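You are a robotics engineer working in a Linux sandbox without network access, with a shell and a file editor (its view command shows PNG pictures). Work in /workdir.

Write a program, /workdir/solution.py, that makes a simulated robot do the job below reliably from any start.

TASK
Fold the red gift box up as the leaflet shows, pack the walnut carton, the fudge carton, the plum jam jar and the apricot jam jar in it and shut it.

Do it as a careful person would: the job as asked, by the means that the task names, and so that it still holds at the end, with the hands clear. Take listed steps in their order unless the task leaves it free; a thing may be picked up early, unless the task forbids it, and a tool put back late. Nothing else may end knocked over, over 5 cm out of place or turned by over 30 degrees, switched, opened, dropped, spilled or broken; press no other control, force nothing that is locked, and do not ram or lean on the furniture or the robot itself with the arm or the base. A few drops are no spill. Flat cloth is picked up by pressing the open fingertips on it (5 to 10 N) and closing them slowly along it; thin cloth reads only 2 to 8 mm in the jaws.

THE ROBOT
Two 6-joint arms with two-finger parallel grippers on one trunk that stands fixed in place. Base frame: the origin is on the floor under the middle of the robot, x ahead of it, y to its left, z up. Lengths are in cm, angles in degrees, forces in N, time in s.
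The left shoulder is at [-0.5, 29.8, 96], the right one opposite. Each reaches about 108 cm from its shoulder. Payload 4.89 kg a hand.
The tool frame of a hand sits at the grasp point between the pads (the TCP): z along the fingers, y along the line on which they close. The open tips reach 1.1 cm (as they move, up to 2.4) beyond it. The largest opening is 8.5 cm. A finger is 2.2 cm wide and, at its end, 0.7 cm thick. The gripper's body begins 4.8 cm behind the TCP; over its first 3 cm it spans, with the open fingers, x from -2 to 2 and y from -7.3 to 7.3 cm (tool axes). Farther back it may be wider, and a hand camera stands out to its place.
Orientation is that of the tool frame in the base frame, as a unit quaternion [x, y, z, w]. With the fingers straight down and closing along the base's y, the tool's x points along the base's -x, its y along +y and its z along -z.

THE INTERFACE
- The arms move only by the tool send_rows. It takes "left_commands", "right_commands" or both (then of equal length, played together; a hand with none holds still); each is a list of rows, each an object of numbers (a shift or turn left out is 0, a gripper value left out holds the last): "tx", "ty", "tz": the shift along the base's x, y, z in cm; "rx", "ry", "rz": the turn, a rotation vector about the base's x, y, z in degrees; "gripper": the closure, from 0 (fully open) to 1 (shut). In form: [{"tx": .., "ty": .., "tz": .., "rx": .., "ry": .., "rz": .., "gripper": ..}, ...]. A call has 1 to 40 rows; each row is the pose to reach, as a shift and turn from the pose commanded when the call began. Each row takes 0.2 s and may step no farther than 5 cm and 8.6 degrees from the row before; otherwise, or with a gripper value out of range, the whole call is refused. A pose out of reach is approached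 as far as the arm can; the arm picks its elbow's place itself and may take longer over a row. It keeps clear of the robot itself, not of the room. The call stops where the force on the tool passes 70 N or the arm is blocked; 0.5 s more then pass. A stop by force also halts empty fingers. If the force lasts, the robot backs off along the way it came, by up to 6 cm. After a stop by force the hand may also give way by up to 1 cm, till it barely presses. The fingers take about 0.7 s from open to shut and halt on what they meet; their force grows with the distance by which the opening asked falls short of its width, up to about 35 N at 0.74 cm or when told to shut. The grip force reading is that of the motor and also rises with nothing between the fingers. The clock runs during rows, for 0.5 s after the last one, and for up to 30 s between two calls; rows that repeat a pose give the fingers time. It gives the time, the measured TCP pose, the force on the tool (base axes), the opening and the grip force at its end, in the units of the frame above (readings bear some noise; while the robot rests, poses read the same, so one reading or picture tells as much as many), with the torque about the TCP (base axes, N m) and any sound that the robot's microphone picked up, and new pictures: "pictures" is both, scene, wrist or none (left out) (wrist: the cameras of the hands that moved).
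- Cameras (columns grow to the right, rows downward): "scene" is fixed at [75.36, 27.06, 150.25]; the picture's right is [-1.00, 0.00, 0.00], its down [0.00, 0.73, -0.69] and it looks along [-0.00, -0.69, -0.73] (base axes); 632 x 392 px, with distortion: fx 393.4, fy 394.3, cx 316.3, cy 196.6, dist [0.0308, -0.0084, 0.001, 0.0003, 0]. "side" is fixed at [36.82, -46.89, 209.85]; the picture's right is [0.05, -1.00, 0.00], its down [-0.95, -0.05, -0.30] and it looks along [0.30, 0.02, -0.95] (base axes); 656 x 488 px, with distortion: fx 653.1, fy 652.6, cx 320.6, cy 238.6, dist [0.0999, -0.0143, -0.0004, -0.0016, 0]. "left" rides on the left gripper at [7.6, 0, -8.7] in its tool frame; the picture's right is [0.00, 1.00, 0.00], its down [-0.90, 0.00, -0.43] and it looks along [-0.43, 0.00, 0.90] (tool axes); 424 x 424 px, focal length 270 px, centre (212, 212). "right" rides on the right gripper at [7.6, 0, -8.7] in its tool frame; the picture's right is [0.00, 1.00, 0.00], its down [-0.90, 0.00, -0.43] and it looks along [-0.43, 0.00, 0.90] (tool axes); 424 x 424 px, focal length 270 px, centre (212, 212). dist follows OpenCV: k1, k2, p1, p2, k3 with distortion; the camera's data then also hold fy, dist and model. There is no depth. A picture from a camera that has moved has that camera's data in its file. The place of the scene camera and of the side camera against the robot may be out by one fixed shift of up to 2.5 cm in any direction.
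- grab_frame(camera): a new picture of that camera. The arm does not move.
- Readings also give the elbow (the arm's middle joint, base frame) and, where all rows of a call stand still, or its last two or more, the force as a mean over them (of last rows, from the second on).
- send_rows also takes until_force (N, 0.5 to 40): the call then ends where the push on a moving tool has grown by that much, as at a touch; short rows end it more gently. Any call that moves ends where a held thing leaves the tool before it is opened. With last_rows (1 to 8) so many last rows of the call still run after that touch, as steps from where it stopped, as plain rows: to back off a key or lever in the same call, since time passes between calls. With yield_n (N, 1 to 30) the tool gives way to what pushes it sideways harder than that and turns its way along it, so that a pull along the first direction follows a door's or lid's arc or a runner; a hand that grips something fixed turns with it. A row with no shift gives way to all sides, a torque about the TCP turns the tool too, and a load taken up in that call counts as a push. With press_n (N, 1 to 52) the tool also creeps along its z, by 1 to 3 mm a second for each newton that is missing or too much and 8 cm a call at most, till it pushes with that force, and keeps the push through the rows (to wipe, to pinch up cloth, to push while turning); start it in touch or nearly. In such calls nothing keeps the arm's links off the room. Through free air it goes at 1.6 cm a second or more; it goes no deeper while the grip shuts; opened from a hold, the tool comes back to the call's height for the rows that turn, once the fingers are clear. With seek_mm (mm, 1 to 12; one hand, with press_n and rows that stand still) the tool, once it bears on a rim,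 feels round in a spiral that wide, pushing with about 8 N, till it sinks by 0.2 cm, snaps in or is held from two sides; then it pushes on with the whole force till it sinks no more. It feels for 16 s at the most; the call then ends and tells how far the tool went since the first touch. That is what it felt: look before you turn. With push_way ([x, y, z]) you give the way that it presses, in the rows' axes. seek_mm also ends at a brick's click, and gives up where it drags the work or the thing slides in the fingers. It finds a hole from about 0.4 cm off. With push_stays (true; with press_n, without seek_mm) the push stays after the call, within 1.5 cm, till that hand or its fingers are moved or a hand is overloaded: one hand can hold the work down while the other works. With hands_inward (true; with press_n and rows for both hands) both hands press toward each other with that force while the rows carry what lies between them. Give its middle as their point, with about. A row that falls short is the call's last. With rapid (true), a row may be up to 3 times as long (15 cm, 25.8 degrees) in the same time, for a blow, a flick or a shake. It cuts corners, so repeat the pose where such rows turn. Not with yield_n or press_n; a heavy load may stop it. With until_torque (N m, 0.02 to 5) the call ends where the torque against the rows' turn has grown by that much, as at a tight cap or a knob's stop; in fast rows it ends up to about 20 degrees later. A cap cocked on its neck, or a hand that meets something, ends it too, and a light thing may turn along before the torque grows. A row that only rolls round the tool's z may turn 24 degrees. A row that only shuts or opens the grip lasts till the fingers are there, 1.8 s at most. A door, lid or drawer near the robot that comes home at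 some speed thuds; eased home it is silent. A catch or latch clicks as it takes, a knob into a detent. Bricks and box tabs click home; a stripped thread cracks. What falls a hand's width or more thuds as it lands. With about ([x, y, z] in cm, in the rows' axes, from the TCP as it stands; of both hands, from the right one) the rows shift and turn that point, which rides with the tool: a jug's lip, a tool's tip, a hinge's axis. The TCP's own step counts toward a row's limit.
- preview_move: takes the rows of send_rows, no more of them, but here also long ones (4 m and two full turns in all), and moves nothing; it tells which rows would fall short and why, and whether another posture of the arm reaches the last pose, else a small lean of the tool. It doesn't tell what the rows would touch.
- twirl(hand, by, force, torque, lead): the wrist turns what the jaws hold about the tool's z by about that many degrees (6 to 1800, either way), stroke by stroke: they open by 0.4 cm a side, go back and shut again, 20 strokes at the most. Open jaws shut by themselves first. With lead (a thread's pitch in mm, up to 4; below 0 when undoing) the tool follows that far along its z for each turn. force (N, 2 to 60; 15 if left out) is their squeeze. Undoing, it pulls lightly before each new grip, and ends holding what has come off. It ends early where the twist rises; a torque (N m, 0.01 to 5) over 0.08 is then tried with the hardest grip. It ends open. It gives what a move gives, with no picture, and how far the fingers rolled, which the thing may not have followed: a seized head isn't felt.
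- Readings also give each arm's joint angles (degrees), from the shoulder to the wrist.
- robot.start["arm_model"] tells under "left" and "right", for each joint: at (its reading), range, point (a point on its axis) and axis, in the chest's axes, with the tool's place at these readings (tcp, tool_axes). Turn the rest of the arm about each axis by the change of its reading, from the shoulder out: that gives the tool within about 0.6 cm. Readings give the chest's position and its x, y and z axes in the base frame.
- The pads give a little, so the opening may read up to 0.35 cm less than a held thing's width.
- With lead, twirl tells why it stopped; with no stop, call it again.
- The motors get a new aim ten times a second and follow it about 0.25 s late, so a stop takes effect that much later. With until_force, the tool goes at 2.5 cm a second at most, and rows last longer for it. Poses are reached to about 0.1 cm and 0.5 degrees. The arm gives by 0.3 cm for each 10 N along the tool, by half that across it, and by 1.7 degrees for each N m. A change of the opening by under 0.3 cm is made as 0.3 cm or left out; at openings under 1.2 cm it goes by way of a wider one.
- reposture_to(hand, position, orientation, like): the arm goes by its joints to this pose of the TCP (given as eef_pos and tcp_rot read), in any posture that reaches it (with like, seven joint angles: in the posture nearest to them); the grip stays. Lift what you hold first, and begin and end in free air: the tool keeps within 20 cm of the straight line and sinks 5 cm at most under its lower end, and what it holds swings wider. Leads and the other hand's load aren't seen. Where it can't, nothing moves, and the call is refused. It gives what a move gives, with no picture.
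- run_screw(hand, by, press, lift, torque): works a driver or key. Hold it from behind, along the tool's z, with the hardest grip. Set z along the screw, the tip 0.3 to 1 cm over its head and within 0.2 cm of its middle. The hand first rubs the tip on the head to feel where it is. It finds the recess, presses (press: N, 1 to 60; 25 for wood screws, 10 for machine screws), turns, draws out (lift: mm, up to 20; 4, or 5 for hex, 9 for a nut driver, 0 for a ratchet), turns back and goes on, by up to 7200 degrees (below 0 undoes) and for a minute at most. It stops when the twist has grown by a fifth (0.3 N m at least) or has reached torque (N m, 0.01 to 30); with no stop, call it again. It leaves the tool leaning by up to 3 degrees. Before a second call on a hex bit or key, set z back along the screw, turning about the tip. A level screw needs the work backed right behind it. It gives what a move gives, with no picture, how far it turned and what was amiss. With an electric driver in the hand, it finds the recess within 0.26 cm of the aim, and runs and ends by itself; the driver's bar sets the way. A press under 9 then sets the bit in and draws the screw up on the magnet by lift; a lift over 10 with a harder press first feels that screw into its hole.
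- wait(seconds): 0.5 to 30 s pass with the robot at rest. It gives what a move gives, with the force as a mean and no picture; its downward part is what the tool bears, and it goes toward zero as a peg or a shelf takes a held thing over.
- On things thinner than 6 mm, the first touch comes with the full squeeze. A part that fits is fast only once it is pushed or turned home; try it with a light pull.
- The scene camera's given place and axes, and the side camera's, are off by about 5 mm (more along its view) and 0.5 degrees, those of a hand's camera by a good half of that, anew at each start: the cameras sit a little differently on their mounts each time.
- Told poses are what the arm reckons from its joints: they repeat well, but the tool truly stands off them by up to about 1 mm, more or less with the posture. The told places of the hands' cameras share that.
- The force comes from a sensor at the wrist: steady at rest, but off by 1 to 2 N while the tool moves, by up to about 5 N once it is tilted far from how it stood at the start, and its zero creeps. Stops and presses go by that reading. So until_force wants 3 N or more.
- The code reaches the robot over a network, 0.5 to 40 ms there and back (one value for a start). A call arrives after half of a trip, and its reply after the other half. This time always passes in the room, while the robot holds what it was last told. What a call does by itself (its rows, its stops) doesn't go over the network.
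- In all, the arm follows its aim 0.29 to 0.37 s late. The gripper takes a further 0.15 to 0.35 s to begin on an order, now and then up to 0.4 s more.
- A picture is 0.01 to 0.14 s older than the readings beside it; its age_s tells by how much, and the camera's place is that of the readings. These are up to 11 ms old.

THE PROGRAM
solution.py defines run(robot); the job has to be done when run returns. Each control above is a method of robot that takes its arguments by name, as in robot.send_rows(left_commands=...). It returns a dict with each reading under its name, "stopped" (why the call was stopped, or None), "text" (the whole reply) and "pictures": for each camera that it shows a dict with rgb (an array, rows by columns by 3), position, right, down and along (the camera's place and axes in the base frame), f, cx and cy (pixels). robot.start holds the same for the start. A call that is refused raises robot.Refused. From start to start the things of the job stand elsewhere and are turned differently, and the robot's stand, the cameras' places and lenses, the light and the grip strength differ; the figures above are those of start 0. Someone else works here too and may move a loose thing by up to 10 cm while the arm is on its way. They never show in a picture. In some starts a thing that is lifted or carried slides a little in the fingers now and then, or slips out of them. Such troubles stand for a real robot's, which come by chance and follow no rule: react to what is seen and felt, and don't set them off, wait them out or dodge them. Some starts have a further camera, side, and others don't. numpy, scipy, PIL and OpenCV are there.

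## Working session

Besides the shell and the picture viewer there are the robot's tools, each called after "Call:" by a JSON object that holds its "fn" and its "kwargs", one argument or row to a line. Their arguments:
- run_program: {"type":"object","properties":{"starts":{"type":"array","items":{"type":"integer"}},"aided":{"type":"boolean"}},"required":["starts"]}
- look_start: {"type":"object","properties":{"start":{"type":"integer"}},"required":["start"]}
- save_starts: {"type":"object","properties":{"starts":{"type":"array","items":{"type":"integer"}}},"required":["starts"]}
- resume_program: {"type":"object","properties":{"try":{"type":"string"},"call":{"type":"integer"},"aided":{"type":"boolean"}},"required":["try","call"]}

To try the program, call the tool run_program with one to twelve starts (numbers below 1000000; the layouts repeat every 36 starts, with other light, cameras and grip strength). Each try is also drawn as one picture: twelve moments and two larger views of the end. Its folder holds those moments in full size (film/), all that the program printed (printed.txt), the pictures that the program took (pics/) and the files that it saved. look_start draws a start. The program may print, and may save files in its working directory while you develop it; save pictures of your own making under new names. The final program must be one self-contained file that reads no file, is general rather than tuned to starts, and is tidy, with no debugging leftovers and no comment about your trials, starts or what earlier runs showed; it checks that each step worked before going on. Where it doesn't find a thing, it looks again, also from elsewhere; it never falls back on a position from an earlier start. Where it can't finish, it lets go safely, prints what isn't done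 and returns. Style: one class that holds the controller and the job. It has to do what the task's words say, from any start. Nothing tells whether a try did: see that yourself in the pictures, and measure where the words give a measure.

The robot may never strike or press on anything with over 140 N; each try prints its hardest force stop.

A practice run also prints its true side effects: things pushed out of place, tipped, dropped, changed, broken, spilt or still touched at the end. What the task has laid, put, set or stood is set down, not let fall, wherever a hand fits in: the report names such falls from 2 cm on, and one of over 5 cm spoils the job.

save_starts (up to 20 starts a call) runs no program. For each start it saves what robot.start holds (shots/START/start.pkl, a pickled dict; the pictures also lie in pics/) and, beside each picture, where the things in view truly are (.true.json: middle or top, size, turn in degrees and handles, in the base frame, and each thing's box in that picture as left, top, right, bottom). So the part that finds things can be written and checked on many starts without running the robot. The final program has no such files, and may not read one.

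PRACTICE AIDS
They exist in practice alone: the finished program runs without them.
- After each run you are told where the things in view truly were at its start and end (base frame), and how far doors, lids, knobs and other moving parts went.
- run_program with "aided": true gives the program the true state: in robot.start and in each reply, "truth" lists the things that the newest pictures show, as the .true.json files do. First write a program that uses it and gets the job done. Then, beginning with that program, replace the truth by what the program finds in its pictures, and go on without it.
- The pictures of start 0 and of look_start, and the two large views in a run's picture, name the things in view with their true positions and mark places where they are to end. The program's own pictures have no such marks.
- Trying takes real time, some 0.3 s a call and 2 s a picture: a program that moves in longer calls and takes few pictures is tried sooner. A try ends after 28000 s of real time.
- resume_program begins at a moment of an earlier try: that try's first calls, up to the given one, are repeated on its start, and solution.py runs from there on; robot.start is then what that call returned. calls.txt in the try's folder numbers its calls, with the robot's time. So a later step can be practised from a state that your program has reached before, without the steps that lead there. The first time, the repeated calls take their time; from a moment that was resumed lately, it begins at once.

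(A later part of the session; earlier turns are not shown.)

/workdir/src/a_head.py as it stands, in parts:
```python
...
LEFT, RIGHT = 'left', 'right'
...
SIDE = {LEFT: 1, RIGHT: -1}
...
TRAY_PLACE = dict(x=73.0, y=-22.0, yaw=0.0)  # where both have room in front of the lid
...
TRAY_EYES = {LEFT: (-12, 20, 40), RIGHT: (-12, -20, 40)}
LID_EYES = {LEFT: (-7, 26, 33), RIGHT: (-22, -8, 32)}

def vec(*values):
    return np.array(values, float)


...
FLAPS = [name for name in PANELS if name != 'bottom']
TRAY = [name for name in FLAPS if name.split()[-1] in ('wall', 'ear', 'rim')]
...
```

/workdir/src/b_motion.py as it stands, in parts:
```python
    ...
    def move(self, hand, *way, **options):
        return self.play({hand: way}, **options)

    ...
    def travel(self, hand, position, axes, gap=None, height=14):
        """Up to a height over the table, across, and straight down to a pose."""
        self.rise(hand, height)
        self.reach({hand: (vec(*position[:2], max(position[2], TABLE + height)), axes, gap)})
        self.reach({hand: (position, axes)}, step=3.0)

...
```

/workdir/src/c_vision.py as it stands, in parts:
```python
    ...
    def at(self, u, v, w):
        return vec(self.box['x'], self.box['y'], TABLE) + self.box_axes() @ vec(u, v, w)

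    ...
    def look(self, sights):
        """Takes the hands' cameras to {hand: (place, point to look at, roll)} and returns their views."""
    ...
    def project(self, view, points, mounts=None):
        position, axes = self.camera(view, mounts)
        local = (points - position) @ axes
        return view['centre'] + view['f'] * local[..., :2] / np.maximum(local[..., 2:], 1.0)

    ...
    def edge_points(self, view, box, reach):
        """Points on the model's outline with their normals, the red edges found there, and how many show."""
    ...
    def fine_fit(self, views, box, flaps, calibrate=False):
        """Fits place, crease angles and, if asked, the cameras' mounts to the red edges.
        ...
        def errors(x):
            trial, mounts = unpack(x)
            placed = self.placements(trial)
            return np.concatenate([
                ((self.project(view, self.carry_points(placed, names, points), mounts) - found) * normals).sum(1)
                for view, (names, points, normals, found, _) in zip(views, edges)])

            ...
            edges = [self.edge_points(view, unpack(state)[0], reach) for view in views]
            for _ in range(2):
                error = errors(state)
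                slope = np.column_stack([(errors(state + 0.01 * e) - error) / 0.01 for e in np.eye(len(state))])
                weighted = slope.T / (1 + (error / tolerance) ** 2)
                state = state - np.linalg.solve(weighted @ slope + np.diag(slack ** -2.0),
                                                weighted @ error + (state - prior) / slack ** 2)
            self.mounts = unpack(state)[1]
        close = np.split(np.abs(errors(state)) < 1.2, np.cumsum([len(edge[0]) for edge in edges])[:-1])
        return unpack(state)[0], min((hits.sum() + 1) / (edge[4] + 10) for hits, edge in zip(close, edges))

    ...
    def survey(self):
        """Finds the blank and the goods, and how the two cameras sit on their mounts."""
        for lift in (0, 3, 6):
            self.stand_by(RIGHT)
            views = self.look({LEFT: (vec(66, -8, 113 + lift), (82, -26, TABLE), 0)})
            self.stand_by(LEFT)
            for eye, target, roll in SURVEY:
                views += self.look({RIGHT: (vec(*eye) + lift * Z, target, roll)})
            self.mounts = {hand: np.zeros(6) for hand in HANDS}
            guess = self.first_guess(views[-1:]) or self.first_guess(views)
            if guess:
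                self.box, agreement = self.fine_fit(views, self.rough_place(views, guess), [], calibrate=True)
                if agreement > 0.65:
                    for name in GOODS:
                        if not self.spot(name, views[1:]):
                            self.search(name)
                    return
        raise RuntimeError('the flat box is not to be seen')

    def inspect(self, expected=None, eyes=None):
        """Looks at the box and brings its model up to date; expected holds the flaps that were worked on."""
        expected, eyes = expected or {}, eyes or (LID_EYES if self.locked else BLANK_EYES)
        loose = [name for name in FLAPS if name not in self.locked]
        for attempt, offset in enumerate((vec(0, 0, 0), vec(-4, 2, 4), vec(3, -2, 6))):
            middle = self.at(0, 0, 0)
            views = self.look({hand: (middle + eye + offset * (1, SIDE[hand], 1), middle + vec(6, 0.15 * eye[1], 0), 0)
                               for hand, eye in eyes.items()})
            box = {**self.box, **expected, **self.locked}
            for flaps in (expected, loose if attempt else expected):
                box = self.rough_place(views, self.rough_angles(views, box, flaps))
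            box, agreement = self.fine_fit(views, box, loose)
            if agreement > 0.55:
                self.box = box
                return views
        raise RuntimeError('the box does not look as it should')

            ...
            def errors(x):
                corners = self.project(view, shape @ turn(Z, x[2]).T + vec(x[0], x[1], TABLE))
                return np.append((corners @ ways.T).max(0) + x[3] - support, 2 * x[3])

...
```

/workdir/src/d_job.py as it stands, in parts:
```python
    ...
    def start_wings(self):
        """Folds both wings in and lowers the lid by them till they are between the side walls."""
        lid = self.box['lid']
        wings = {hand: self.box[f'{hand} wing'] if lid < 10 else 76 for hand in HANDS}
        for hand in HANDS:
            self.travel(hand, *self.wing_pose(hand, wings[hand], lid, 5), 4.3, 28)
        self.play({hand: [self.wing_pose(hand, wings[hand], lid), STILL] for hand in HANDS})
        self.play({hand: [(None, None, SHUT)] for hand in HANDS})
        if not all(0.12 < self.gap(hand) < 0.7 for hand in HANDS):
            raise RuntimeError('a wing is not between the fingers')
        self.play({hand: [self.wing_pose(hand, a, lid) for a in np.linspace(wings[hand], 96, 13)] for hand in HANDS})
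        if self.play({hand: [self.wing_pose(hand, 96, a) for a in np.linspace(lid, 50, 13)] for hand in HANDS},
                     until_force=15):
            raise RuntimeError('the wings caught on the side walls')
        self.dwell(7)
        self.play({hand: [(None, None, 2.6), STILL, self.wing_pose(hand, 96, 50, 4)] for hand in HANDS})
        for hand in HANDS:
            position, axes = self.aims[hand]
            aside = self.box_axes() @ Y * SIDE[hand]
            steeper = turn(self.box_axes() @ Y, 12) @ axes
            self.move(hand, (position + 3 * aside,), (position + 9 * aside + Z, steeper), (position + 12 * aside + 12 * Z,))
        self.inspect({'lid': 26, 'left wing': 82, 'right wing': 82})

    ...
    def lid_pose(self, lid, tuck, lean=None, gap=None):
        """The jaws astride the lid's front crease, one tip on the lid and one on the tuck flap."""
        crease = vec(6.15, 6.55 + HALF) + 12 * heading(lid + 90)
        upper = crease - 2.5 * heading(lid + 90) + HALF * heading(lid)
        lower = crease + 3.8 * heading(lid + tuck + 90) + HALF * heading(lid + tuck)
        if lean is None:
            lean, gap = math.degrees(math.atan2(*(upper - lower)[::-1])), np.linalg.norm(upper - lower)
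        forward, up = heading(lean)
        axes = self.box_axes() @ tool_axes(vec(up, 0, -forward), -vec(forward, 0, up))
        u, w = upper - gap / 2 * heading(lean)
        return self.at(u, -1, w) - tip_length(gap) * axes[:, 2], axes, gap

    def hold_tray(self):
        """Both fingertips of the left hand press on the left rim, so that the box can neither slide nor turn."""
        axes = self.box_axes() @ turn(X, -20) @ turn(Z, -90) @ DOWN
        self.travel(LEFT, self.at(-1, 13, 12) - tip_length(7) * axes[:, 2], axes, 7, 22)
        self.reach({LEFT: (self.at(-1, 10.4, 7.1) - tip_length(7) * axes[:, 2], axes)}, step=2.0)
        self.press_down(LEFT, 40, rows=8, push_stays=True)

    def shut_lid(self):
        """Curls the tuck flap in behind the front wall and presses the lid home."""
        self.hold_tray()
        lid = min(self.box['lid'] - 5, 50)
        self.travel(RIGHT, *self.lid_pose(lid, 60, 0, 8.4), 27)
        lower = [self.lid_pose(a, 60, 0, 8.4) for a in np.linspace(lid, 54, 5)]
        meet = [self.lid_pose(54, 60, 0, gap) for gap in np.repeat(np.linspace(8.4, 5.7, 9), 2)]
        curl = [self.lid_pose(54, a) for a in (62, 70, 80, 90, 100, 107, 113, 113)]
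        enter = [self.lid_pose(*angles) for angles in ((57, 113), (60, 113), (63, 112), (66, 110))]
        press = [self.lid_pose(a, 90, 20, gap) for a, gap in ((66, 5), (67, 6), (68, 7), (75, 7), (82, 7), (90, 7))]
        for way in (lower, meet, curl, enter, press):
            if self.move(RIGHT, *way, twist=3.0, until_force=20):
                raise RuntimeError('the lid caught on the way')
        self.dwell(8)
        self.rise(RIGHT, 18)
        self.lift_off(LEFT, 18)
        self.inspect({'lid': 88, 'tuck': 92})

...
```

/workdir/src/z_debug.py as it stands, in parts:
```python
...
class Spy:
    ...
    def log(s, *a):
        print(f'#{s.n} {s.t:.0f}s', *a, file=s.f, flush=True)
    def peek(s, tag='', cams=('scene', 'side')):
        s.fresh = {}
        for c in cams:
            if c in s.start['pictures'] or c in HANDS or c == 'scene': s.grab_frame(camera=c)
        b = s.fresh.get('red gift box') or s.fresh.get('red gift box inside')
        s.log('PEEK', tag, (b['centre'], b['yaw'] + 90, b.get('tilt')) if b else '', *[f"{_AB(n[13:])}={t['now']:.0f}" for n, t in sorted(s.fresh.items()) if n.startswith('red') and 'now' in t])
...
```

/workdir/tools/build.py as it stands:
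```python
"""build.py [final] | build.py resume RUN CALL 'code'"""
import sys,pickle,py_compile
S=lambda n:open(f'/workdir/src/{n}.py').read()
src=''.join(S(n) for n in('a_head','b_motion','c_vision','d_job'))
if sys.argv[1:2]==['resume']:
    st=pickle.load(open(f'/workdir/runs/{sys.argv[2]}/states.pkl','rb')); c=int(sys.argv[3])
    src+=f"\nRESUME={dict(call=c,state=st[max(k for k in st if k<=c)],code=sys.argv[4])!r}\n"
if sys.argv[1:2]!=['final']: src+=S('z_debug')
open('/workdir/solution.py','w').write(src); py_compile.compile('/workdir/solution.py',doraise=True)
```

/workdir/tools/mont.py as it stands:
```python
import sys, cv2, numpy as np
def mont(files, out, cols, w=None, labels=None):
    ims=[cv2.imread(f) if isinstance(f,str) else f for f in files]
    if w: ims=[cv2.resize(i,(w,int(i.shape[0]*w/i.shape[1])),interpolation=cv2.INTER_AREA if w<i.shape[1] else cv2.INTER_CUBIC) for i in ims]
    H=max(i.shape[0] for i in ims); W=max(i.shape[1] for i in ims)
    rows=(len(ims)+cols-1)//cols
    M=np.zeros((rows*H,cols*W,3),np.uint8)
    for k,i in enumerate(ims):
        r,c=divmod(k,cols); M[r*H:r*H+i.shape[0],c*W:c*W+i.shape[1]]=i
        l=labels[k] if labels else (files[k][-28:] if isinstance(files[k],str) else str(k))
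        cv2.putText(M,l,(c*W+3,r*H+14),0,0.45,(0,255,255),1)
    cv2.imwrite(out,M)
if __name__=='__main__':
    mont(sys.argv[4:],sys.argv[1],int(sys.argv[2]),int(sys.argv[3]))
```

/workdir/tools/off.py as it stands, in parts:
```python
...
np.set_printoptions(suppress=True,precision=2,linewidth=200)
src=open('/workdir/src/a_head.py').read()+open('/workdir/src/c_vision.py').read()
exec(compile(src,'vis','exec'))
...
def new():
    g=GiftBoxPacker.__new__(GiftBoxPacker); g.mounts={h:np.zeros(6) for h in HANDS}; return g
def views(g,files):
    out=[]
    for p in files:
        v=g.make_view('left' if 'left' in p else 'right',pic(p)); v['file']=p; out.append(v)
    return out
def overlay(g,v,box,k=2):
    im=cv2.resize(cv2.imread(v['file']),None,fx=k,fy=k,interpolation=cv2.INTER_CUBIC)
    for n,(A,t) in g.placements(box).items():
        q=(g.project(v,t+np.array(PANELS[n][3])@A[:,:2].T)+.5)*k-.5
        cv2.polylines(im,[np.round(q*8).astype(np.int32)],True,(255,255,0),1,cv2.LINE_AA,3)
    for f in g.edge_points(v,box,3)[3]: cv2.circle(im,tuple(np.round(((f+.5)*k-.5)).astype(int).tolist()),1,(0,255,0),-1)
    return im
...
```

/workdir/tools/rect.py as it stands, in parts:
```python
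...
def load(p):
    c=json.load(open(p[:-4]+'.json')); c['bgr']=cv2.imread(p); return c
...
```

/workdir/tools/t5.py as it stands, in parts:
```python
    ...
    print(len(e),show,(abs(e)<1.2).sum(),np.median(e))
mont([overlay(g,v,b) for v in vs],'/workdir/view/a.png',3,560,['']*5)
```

```bash
cd /workdir; cut -c1-200 runs/047_start3/log.txt | sed "s/{'until_force': 20}//"
```

```text
#523 0s > shut_lid
#524 903s   .  l[11] [71.59 -8.64 95.99] F[0.6 1.2 2. ] g7.05 
#525 904s   .  l[4] [71.56 -8.68 87.53] F[1.2 0.7 2.3] g7.05 
#526 906s   .  l[4] [ 71.53 -11.31  82.58] F[1.2 0.9 2.4] g7.05 
#527 908s   . {'press_n': 40, 'push_stays': True} l[8] [ 71.72 -11.38  82.  ] F[-4.5  4.  40.2] g7.33 
#528 910s   .  r[1] [ 60.46 -28.32 100.98] F[-0.1  0.7 -0.2] g8.53 (lF[-4.  4. 40.]) 
#529 913s   .  r[12] [ 71.08 -23.24 100.96] F[1.4 0.8 0.8] g8.53 (lF[-4.  3. 40.]) 
#530 914s   .  r[5] [ 71.06 -23.3   90.63] F[1.1 1.1 0.6] g8.53 (lF[-3.  3. 40.]) 
#531 917s   .  r[5] [ 67.16 -23.28  87.61] F[2.3 0.3 3.3] g8.53 (lF[-6.  4. 39.]) 
#532 917s PEEK gap 8.40 ([72.4, -22.3, 74.1], -2.0, 0) fw=90 liw=86 lw=88 low=90 lr=95 lid=50 rfe=90 rw=88 rr=89 t=60
#533 922s   .  r[18] [ 68.42 -23.28  88.37] F[-0.6  0.6  1.1] g5.75 (lF[-6.  4. 39.]) 
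#534 922s PEEK gap 5.70 ([72.4, -22.3, 74.1], -2.0, 0) bw=91 fw=90 liw=86 lw=88 low=90 lr=95 lid=51 rw=88 rr=89 t=66
#535 926s   .  r[17] [ 68.23 -23.25  87.17] F[-4.5  1.6  1.7] g3.92 (lF[-6.  4. 40.]) 
#536 926s PEEK gap 3.86 ([72.5, -22.4, 74.1], -2.0, 0) fw=90 liw=86 lw=88 low=90 lr=95 lid=53 rfe=90 rw=88 rr=89 t=114
#537 927s   .  r[4] [ 67.18 -23.28  84.97] F[-3.6  2.2  1.7] g4.05 (lF[-6.  3. 39.]) 
#538 927s PEEK gap 3.98 ([72.5, -22.4, 74.1], -2.0, 0) fw=90 liw=86 lw=88 low=90 lr=95 lid=63 rfe=90 rw=88 rr=89 t=113
#539 932s   .  r[14] [ 65.54 -23.32  81.24] F[-1.3  2.3  3.8] g7.05 (lF[-6.  3. 39.]) 
#540 932s PEEK gap 7.00 ([72.5, -22.4, 74.1], -2.0, 0) fw=89 liw=86 lw=88 low=90 lr=95 lid=88 rfe=90 rw=89 rr=89 t=92
#541 940s   . {'seconds': 8} (lF[-6.  3. 39.]) 
#542 942s   .  r[3] [ 65.54 -23.37  91.95] F[-0.3  0.6 -0.1] g7.0 (lF[-6.  3. 40.]) 
#543 944s   .  l[2] [ 71.57 -11.32  82.06] F[-0.5  1.  13.7] g7.08 
#544 945s   .  l[3] [ 71.56 -11.29  88.94] F[1.2 1.  1.5] g6.95 STOP stopped in row 3 (left hand): the held thing left the tool; the commanded pose is now the 
#544 945s LEFT-TOOL
#545 946s   .  l[1] [ 71.54 -11.29  91.98] F[1.4 1.1 1.8] g6.95 
#546 947s   .  l[1] [ 71.56 -11.31  95.95] F[1.2 1.  2. ] g6.95 
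#547 948s   .  r[1] [ 65.56 -23.33  95.99] F[-0.3  0.5 -0.5] g7.0 
#548 952s   .  l[12] [72.13 -2.14 99.39] F[1.8 1.2 2.7] g8.53 r[12] [ 60.29 -28.53  99.69] F[ 0.6  1.4 -0.6] g8.53 
#549 953s   .  r[3] [ 60.29 -28.51  99.68] F[ 0.3  1.6 -0.5] g8.53 
#550 954s   .  r[2] [ 60.37 -28.44  99.81] F[-0.1  1.4 -0.7] g8.53 
#552 954s SEE 0.57 [ 72.47 -22.47  -1.14] ([72.5, -22.4], -2.0) lid=94/88 t=85/91 lw=87/88 rw=96/89
```

```bash
cd /workdir; cat > /tmp/exp.py <<'EOF'
self=g
self.hold_tray()
self.travel(RIGHT, *self.lid_pose(23, 60, 0, 8.4), 27); r.peek('over')
for a in range(26,56,3):
    self.move(RIGHT,self.lid_pose(a,60,0,8.4),until_force=20); r.peek(a); r.log('   M',vec(*self.reply['left_moment']),vec(*self.reply['right_moment']))
EOF
python3 tools/build.py resume 043_start3 523 "$(cat /tmp/exp.py)"
```

```text
(no output)
```

Call:
{"fn": "resume_program", "kwargs": {
  "try": "043_start3",
  "call": 523,
  "aided": true
}}

```text
start 3: the program ran to its end; ended at 923 s after 28 calls; force stops 0; side effects: gift lid is still touched; gift left side is still touched; gift left roll is still touched; picture: runs/048_start3/film.png
truly, at the start (base frame, cm): red gift box middle [80.0, -30.9, 74.1], turned -91.0 degrees; walnut carton middle [101.9, -11.8, 75.1], turned -87.0 degrees; red gift box inside top [80.4, -30.9, 74.3], turned -91.0 degrees; fudge carton middle [91.0, -53.1, 75.1], turned -90.0 degrees; plum jam jar middle [70.9, -0.2, 76.0], turned -69.0 degrees; apricot jam jar middle [73.4, -59.3, 76.0], turned -103.0 degrees; jar lid middle [72.5, 12.0, 75.3], turned 0.0 degrees; airlock cap middle [83.5, 8.5, 74.8], turned 0.0 degrees; red gift box left inner wall middle [80.2, -10.5, 74.1], turned to 0.0 degrees (shut 90.0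, open 0.0); airlock float middle [83.5, 15.5, 75.7], turned 0.0 degrees; red gift box right front ear middle [70.6, -43.0, 74.1], turned to -0.0 degrees (shut 90.0, open 0.0); red gift box left front ear middle [70.8, -18.5, 74.1], turned to -0.0 degrees (shut 90.0, open 0.0); red gift box left wall top middle [80.1, -14.1, 74.1], turned to 0.0 degrees (shut 90.0, open 0.0); sauerkraut jar middle [77.5, 27.0, 80.2], turned -90.0 degrees; red gift box front wall middle [70.6, -30.8, 74.1], turned to 0.0 degrees (shut 90.0, open 0.0); red gift box left outer wall middle [80.1, -17.7, 74.1], turned to 0.0 degrees (shut 90.0, open 0.0)
truly, at the end (base frame, cm): red gift box middle [72.8, -22.2, 74.1], turned -90.0 degrees; walnut carton middle [72.3, -16.9, 75.4], turned -89.0 degrees; fudge carton middle [73.2, -27.4, 75.4], turned -87.0 degrees; plum jam jar middle [75.8, -22.2, 76.3], turned -99.0 degrees; apricot jam jar middle [66.8, -64.7, 76.0], turned -112.0 degrees; red gift box tuck flap middle [66.7, -22.2, 87.2], turned to 60.0 degrees (shut 90.0, open 0.0); red gift box left wall top middle [72.7, -12.7, 80.7], turned to 94.7 degrees (shut 90.0, open 0.0); red gift box left lid wing middle [72.5, -13.4, 82.6], turned to 88.2 degrees (shut 90.0, open 0.0); red gift box left outer wall middle [72.7, -12.3, 77.5], turned to 89.8 degrees (shut 90.0, open 0.0); red gift box left inner wall middle [72.7, -13.0, 77.4], turned to 85.7 degrees (shut 90.0, open 0.0); red gift box lid middle [74.1, -22.2, 84.5], turned to 50.0 degrees (shut 90.0, open 0.0); red gift box front wall middle [66.6, -22.2, 77.4], turned to 90.2 degrees (shut 90.0, open 0.0); red gift box right lid wing middle [72.6, -30.9, 82.6], turned to 88.2 degrees (shut 90.0, open 0.0); red gift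 box right wall top middle [72.8, -31.7, 80.8], turned to 88.7 degrees (shut 90.0, open 0.0); red gift box right front ear middle [69.4, -31.7, 77.3], turned to 89.5 degrees (shut 90.0, open 0.0); red gift box back wall middle [78.8, -22.1, 77.5], turned to 91.2 degrees (shut 90.0, open 0.0)
truly, parts that move: red gift box left inner wall turns from 90 (shut) to 0 (open) degrees: 0 at the start, 0 to 86.4 on the way, 85.7 at the end; red gift box right front ear turns from 90 (shut) to 0 (open) degrees: -0 at the start, -0 to 89.5 on the way, 89.5 at the end; red gift box left front ear turns from 90 (shut) to 0 (open) degrees: -0 at the start, -0 to -0 on the way, -0 at the end; red gift box left wall top turns from 90 (shut) to 0 (open) degrees: 0 at the start, 0 to 94.7 on the way, 94.7 at the end; red gift box front wall turns from 90 (shut) to 0 (open) degrees: 0 at the start, 0 to 90.2 on the way, 90.2 at the end; red gift box left outer wall turns from 90 (shut) to 0 (open) degrees: 0 at the start, 0 to 90.1 on the way, 89.8 at the end; red gift box tuck flap turns from 90 (shut) to 0 (open) degrees: 60 at the start, 60 to 60 on the way, 60 at the end; red gift box left lid wing turns from 90 (shut) to 0 (open) degrees: 82.8 at the start, 82.8 to 88.2 on the way, 88.2 at the end
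```

```bash
cd /workdir; tail -n +7 runs/048_start3/log.txt | cut -c1-200 | sed "s/{'until_force': 20}//; s/ fw=90//; s/ low=90//; s/ rfe=90//; s/^#[0-9]* [0-9]*s//" | tr -s ' ' | paste - - - | cut -c1-260
```

```text
 . r[5] [ 71.12 -23.24 90.62] F[1.2 0.6 0.1] g8.53 (lF[-3. 3. 40.]) 	 PEEK over ([72.8, -22.1, 74.1], 1.0, 0) bw=91 liw=86 lw=84 lr=93 lid=26 rw=83 rr=89 t=60	 . r[1] [ 70.68 -23.26 90.4 ] F[ 1. 0.9 -0.3] g8.53 (lF[-3. 3. 40.]) 
 PEEK 26 ([72.8, -22.1, 74.1], 1.0, 0) bw=91 liw=86 lw=84 lr=93 lid=26 rw=83 rr=89 t=60	 M [-0.44 0.77 -0.12] [-0.1 0.13 0.01]	 . r[1] [ 70.29 -23.27 90.23] F[2.9 2.1 1.9] g8.53 (lF[-3. 3. 41.]) 
 PEEK 29 ([72.8, -22.1, 74.1], 1.0, 0) bw=91 liw=86 lw=84 lr=93 lid=26 rw=84 rr=89 t=60	 M [-0.41 0.73 -0.13] [-0.1 -0.02 0.03]	 . r[1] [ 69.86 -23.27 89.95] F[3.8 1.3 1.8] g8.53 (lF[-2. 3. 40.]) 
 PEEK 32 ([72.8, -22.1, 74.1], 1.0, 0) bw=91 liw=86 lw=86 lr=93 lid=29 rw=85 rr=89 t=60	 M [-0.44 0.8 -0.17] [-0.03 0.03 0.03]	 . r[1] [ 69.41 -23.29 89.65] F[1.2 0.3 2.1] g8.53 (lF[-3. 4. 41.]) 
 PEEK 35 ([72.8, -22.2, 74.1], 0.0, 0) bw=91 liw=86 lw=86 lr=95 lid=32 rw=86 rr=89 t=60	 M [-0.46 0.71 -0.25] [-0.02 -0.01 -0.03]	 . r[1] [ 68.98 -23.27 89.37] F[ 2.1 -0.1 1.2] g8.53 (lF[-3. 4. 40.]) 
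 PEEK 38 ([72.8, -22.2, 74.1], 0.0, 0) bw=91 liw=86 lw=87 lr=95 lid=35 rw=87 rr=89 t=60	 M [-0.41 0.67 -0.41] [-0.05 0.07 -0.06]	 . r[1] [ 68.6 -23.27 89.09] F[3.3 1.4 1.4] g8.53 (lF[-3. 3. 41.]) 
 PEEK 41 ([72.8, -22.2, 74.1], 0.0, 0) bw=91 liw=86 lw=88 lr=95 lid=38 rw=88 rr=89 t=60	 M [-0.38 0.69 -0.23] [-0.09 0.12 0. ]	 . r[1] [ 68.3 -23.28 88.81] F[1.1 1.1 2.9] g8.53 (lF[-3. 3. 40.]) 
 PEEK 44 ([72.8, -22.2, 74.1], 0.0, 0) bw=91 liw=86 lw=88 lr=95 lid=41 rw=88 rr=89 t=60	 M [-0.44 0.72 -0.24] [-0.02 -0.09 0.02]	 . r[1] [ 67.88 -23.31 88.42] F[2.7 1.9 1.8] g8.53 (lF[-3. 3. 41.]) 
 PEEK 47 ([72.8, -22.2, 74.1], 0.0, 0) bw=91 liw=86 lw=88 lr=95 lid=44 rw=88 rr=89 t=60	 M [-0.41 0.7 -0.26] [-0.06 0.07 0.03]	 . r[1] [ 67.6 -23.33 88.07] F[3.2 0.6 1.8] g8.53 (lF[-3. 4. 40.]) 
 PEEK 50 ([72.8, -22.2, 74.1], 0.0, 0) bw=91 liw=86 lw=88 lr=95 lid=47 rw=88 rr=89 t=60	 M [-0.45 0.7 -0.27] [-0.05 0.16 -0.02]	 . r[1] [ 67.26 -23.32 87.7 ] F[ 2.5 -0.4 2.2] g8.53 (lF[-3. 3. 40.]) 
 PEEK 53 ([72.8, -22.2, 74.1], 0.0, 0) liw=86 lw=88 lr=95 lid=50 rw=88 rr=89 t=60	 M [-0.38 0.71 -0.23] [-0.07 -0.02 -0.06]	
```

```bash
cd /workdir; sed -i 's/np.linspace(lid, 54, 5)/np.linspace(lid, 55, 26)/; s/return self.at(u, -1, w) - tip_length/return self.at(u, 0, w) - tip_length/' src/d_job.py; cd tools; cat > t7.py <<'EOF'
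from off import *
from mont import mont
import pickle
st=pickle.load(open('/workdir/runs/043_start3/states.pkl','rb')); g=new(); S=pickle.loads(st[523]); g.mounts=S['mounts']
tiles=[]
base=dict.fromkeys(FLAPS,0.)|dict.fromkeys(TRAY,90.)
W=lambda a:{'left wing':a,'right wing':a}
for files,b in ((sorted(glob.glob('/workdir/runs/047_start3/pics/*_[lr]*t.png'))[-2:],dict(x=72.5,y=-22.4,yaw=-2,lid=88,tuck=92)|W(88)),
  (['/workdir/runs/043_start3/pics/561_left.png','/workdir/runs/043_start3/pics/562_right.png'],dict(x=72.8,y=-22.05,yaw=0.3,tuck=60)),
  (['/workdir/runs/043_start3/pics/583_left.png','/workdir/runs/043_start3/pics/584_right.png'],dict(x=72.8,y=-22.1,yaw=1,tuck=60,lid=26)|W(83))):
    vs=views(g,files); b=base|b
    f,a=g.fine_fit(vs,b,['lid','tuck','left wing','right wing']); print(a,{k:round(f[k],1) for k in f if k not in TRAY})
    for v in vs:
        im=overlay(g,v,b,3); p=((g.project(v,vec(b['x']+1,b['y'],74+(4 if b['lid']>80 else 10))))*3).astype(int)
        x0=int(np.clip(p[0]-400,0,1272-800)); y0=int(np.clip(p[1]-300,0,1272-600)); tiles.append(im[y0:y0+600,x0:x0+800])
        names,pts,nor,found,show=g.edge_points(v,b,3); print('  ',len(names),show)
mont(tiles,'/workdir/view/a.png',2,None,['']*6)
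EOF
python3 t7.py
```

```text
0.5742574257425742 {'lid': np.float64(94.1), 'tuck': np.float64(84.9), 'left wing': np.float64(88.0), 'right wing': np.float64(88.0), 'x': np.float64(72.5), 'y': np.float64(-22.5), 'yaw': np.float64(-1.1)}
   268 271
   240 239
0.6722972972972973 {'lid': np.float64(-1.3), 'tuck': np.float64(60.4), 'left wing': np.float64(0.3), 'right wing': np.float64(0.5), 'x': np.float64(72.8), 'y': np.float64(-22.1), 'yaw': np.float64(0.5)}
   269 292
   195 208
0.6709677419354839 {'lid': np.float64(28.3), 'tuck': np.float64(57.0), 'left wing': np.float64(84.7), 'right wing': np.float64(81.6), 'x': np.float64(72.8), 'y': np.float64(-22.2), 'yaw': np.float64(1.0)}
   350 376
   198 219
```

View /workdir/view/a.png

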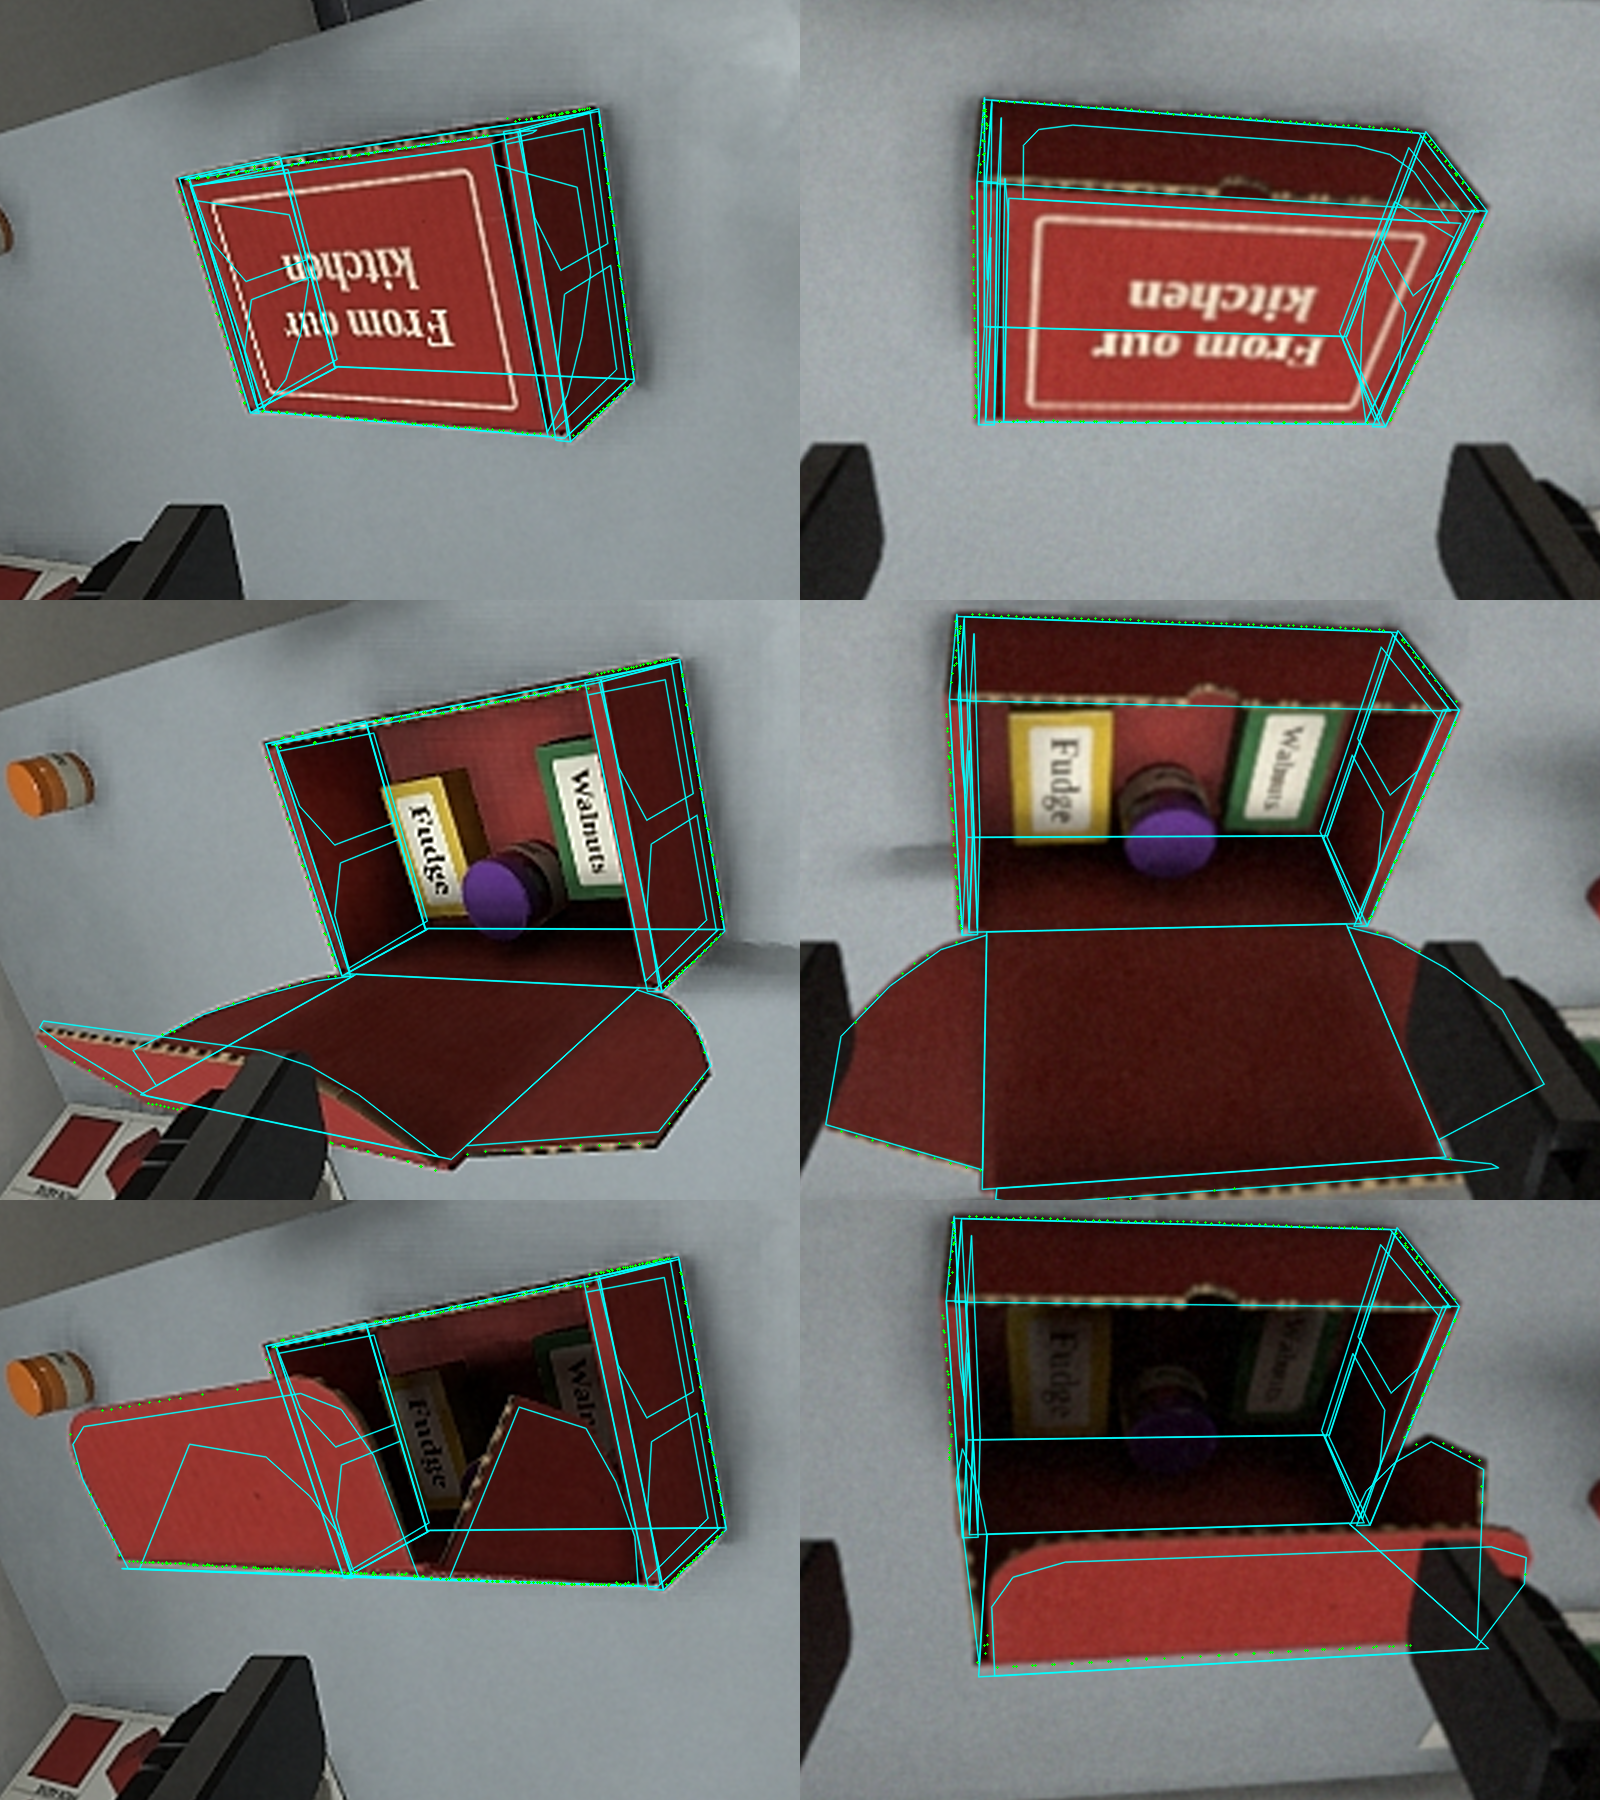

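```bash
cd /workdir; python3 - <<'EOF'
p='src/c_vision.py'; s=open(p).read()
s=s.replace("np.abs(errors(state)) < 1.2","np.abs(errors(state)) < 2")
s=s.replace("if agreement > 0.65:","if agreement > 0.7:").replace("if agreement > 0.55:","if agreement > 0.62:")
s=s.replace("""            middle = self.at(0, 0, 0)
            views = self.look({hand: (middle + eye + offset * (1, SIDE[hand], 1), middle + vec(6, 0.15 * eye[1], 0), 0)
""","""            middle, target = self.at(0, 0, 0), self.at(6, 0, 6 if self.locked else 0)
            views = self.look({hand: (middle + eye + offset * (1, SIDE[hand], 1), target + 0.15 * eye[1] * Y, 0)
""")
open(p,'w').write(s)
p='src/a_head.py'; s=open(p).read()
s=s.replace("RIGHT: (-22, -8, 32)}","RIGHT: (-20, -8, 34)}")
open(p,'w').write(s)
EOF
cat > tools/sum.py <<'EOF'
"""sum.py PREFIX : one short block a run"""
import sys,glob,re,collections
for d in sorted(sum([glob.glob(f'/workdir/runs/{a}*') for a in sys.argv[1:]],[])):
    try: L=open(d+'/log.txt').read().split('\n')
    except OSError: print(d,'no log'); continue
    steps=[l.split('> ')[1].split()[0] for l in L if ' > ' in l]; c=collections.Counter(steps)
    norm=dict(lift_inner_wall=2,fold_back_ear=2,fold_front_ear=2,crease_outer_wall=2,roll_side=2,put_in=4,lift_in=4,push_to_wall=2)
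    sees=[l for l in L if ' SEE ' in l]; ag=[float(l.split()[3]) for l in sees]
    print('==',d.split('/')[-1],L[-2].split()[:2],'last:',steps[-1:],'extra:',{k:v for k,v in c.items() if v>norm.get(k,1) and k not in('pick','put_aside')},'aside',c['put_aside'],'minagree',min(ag or [0]))
    for l in L:
        if '!!' in l: print('   ',l[:150])
    if sees: print('   ',sees[-1][:170])
EOF
python3 tools/build.py
```

```text
(no output)
```

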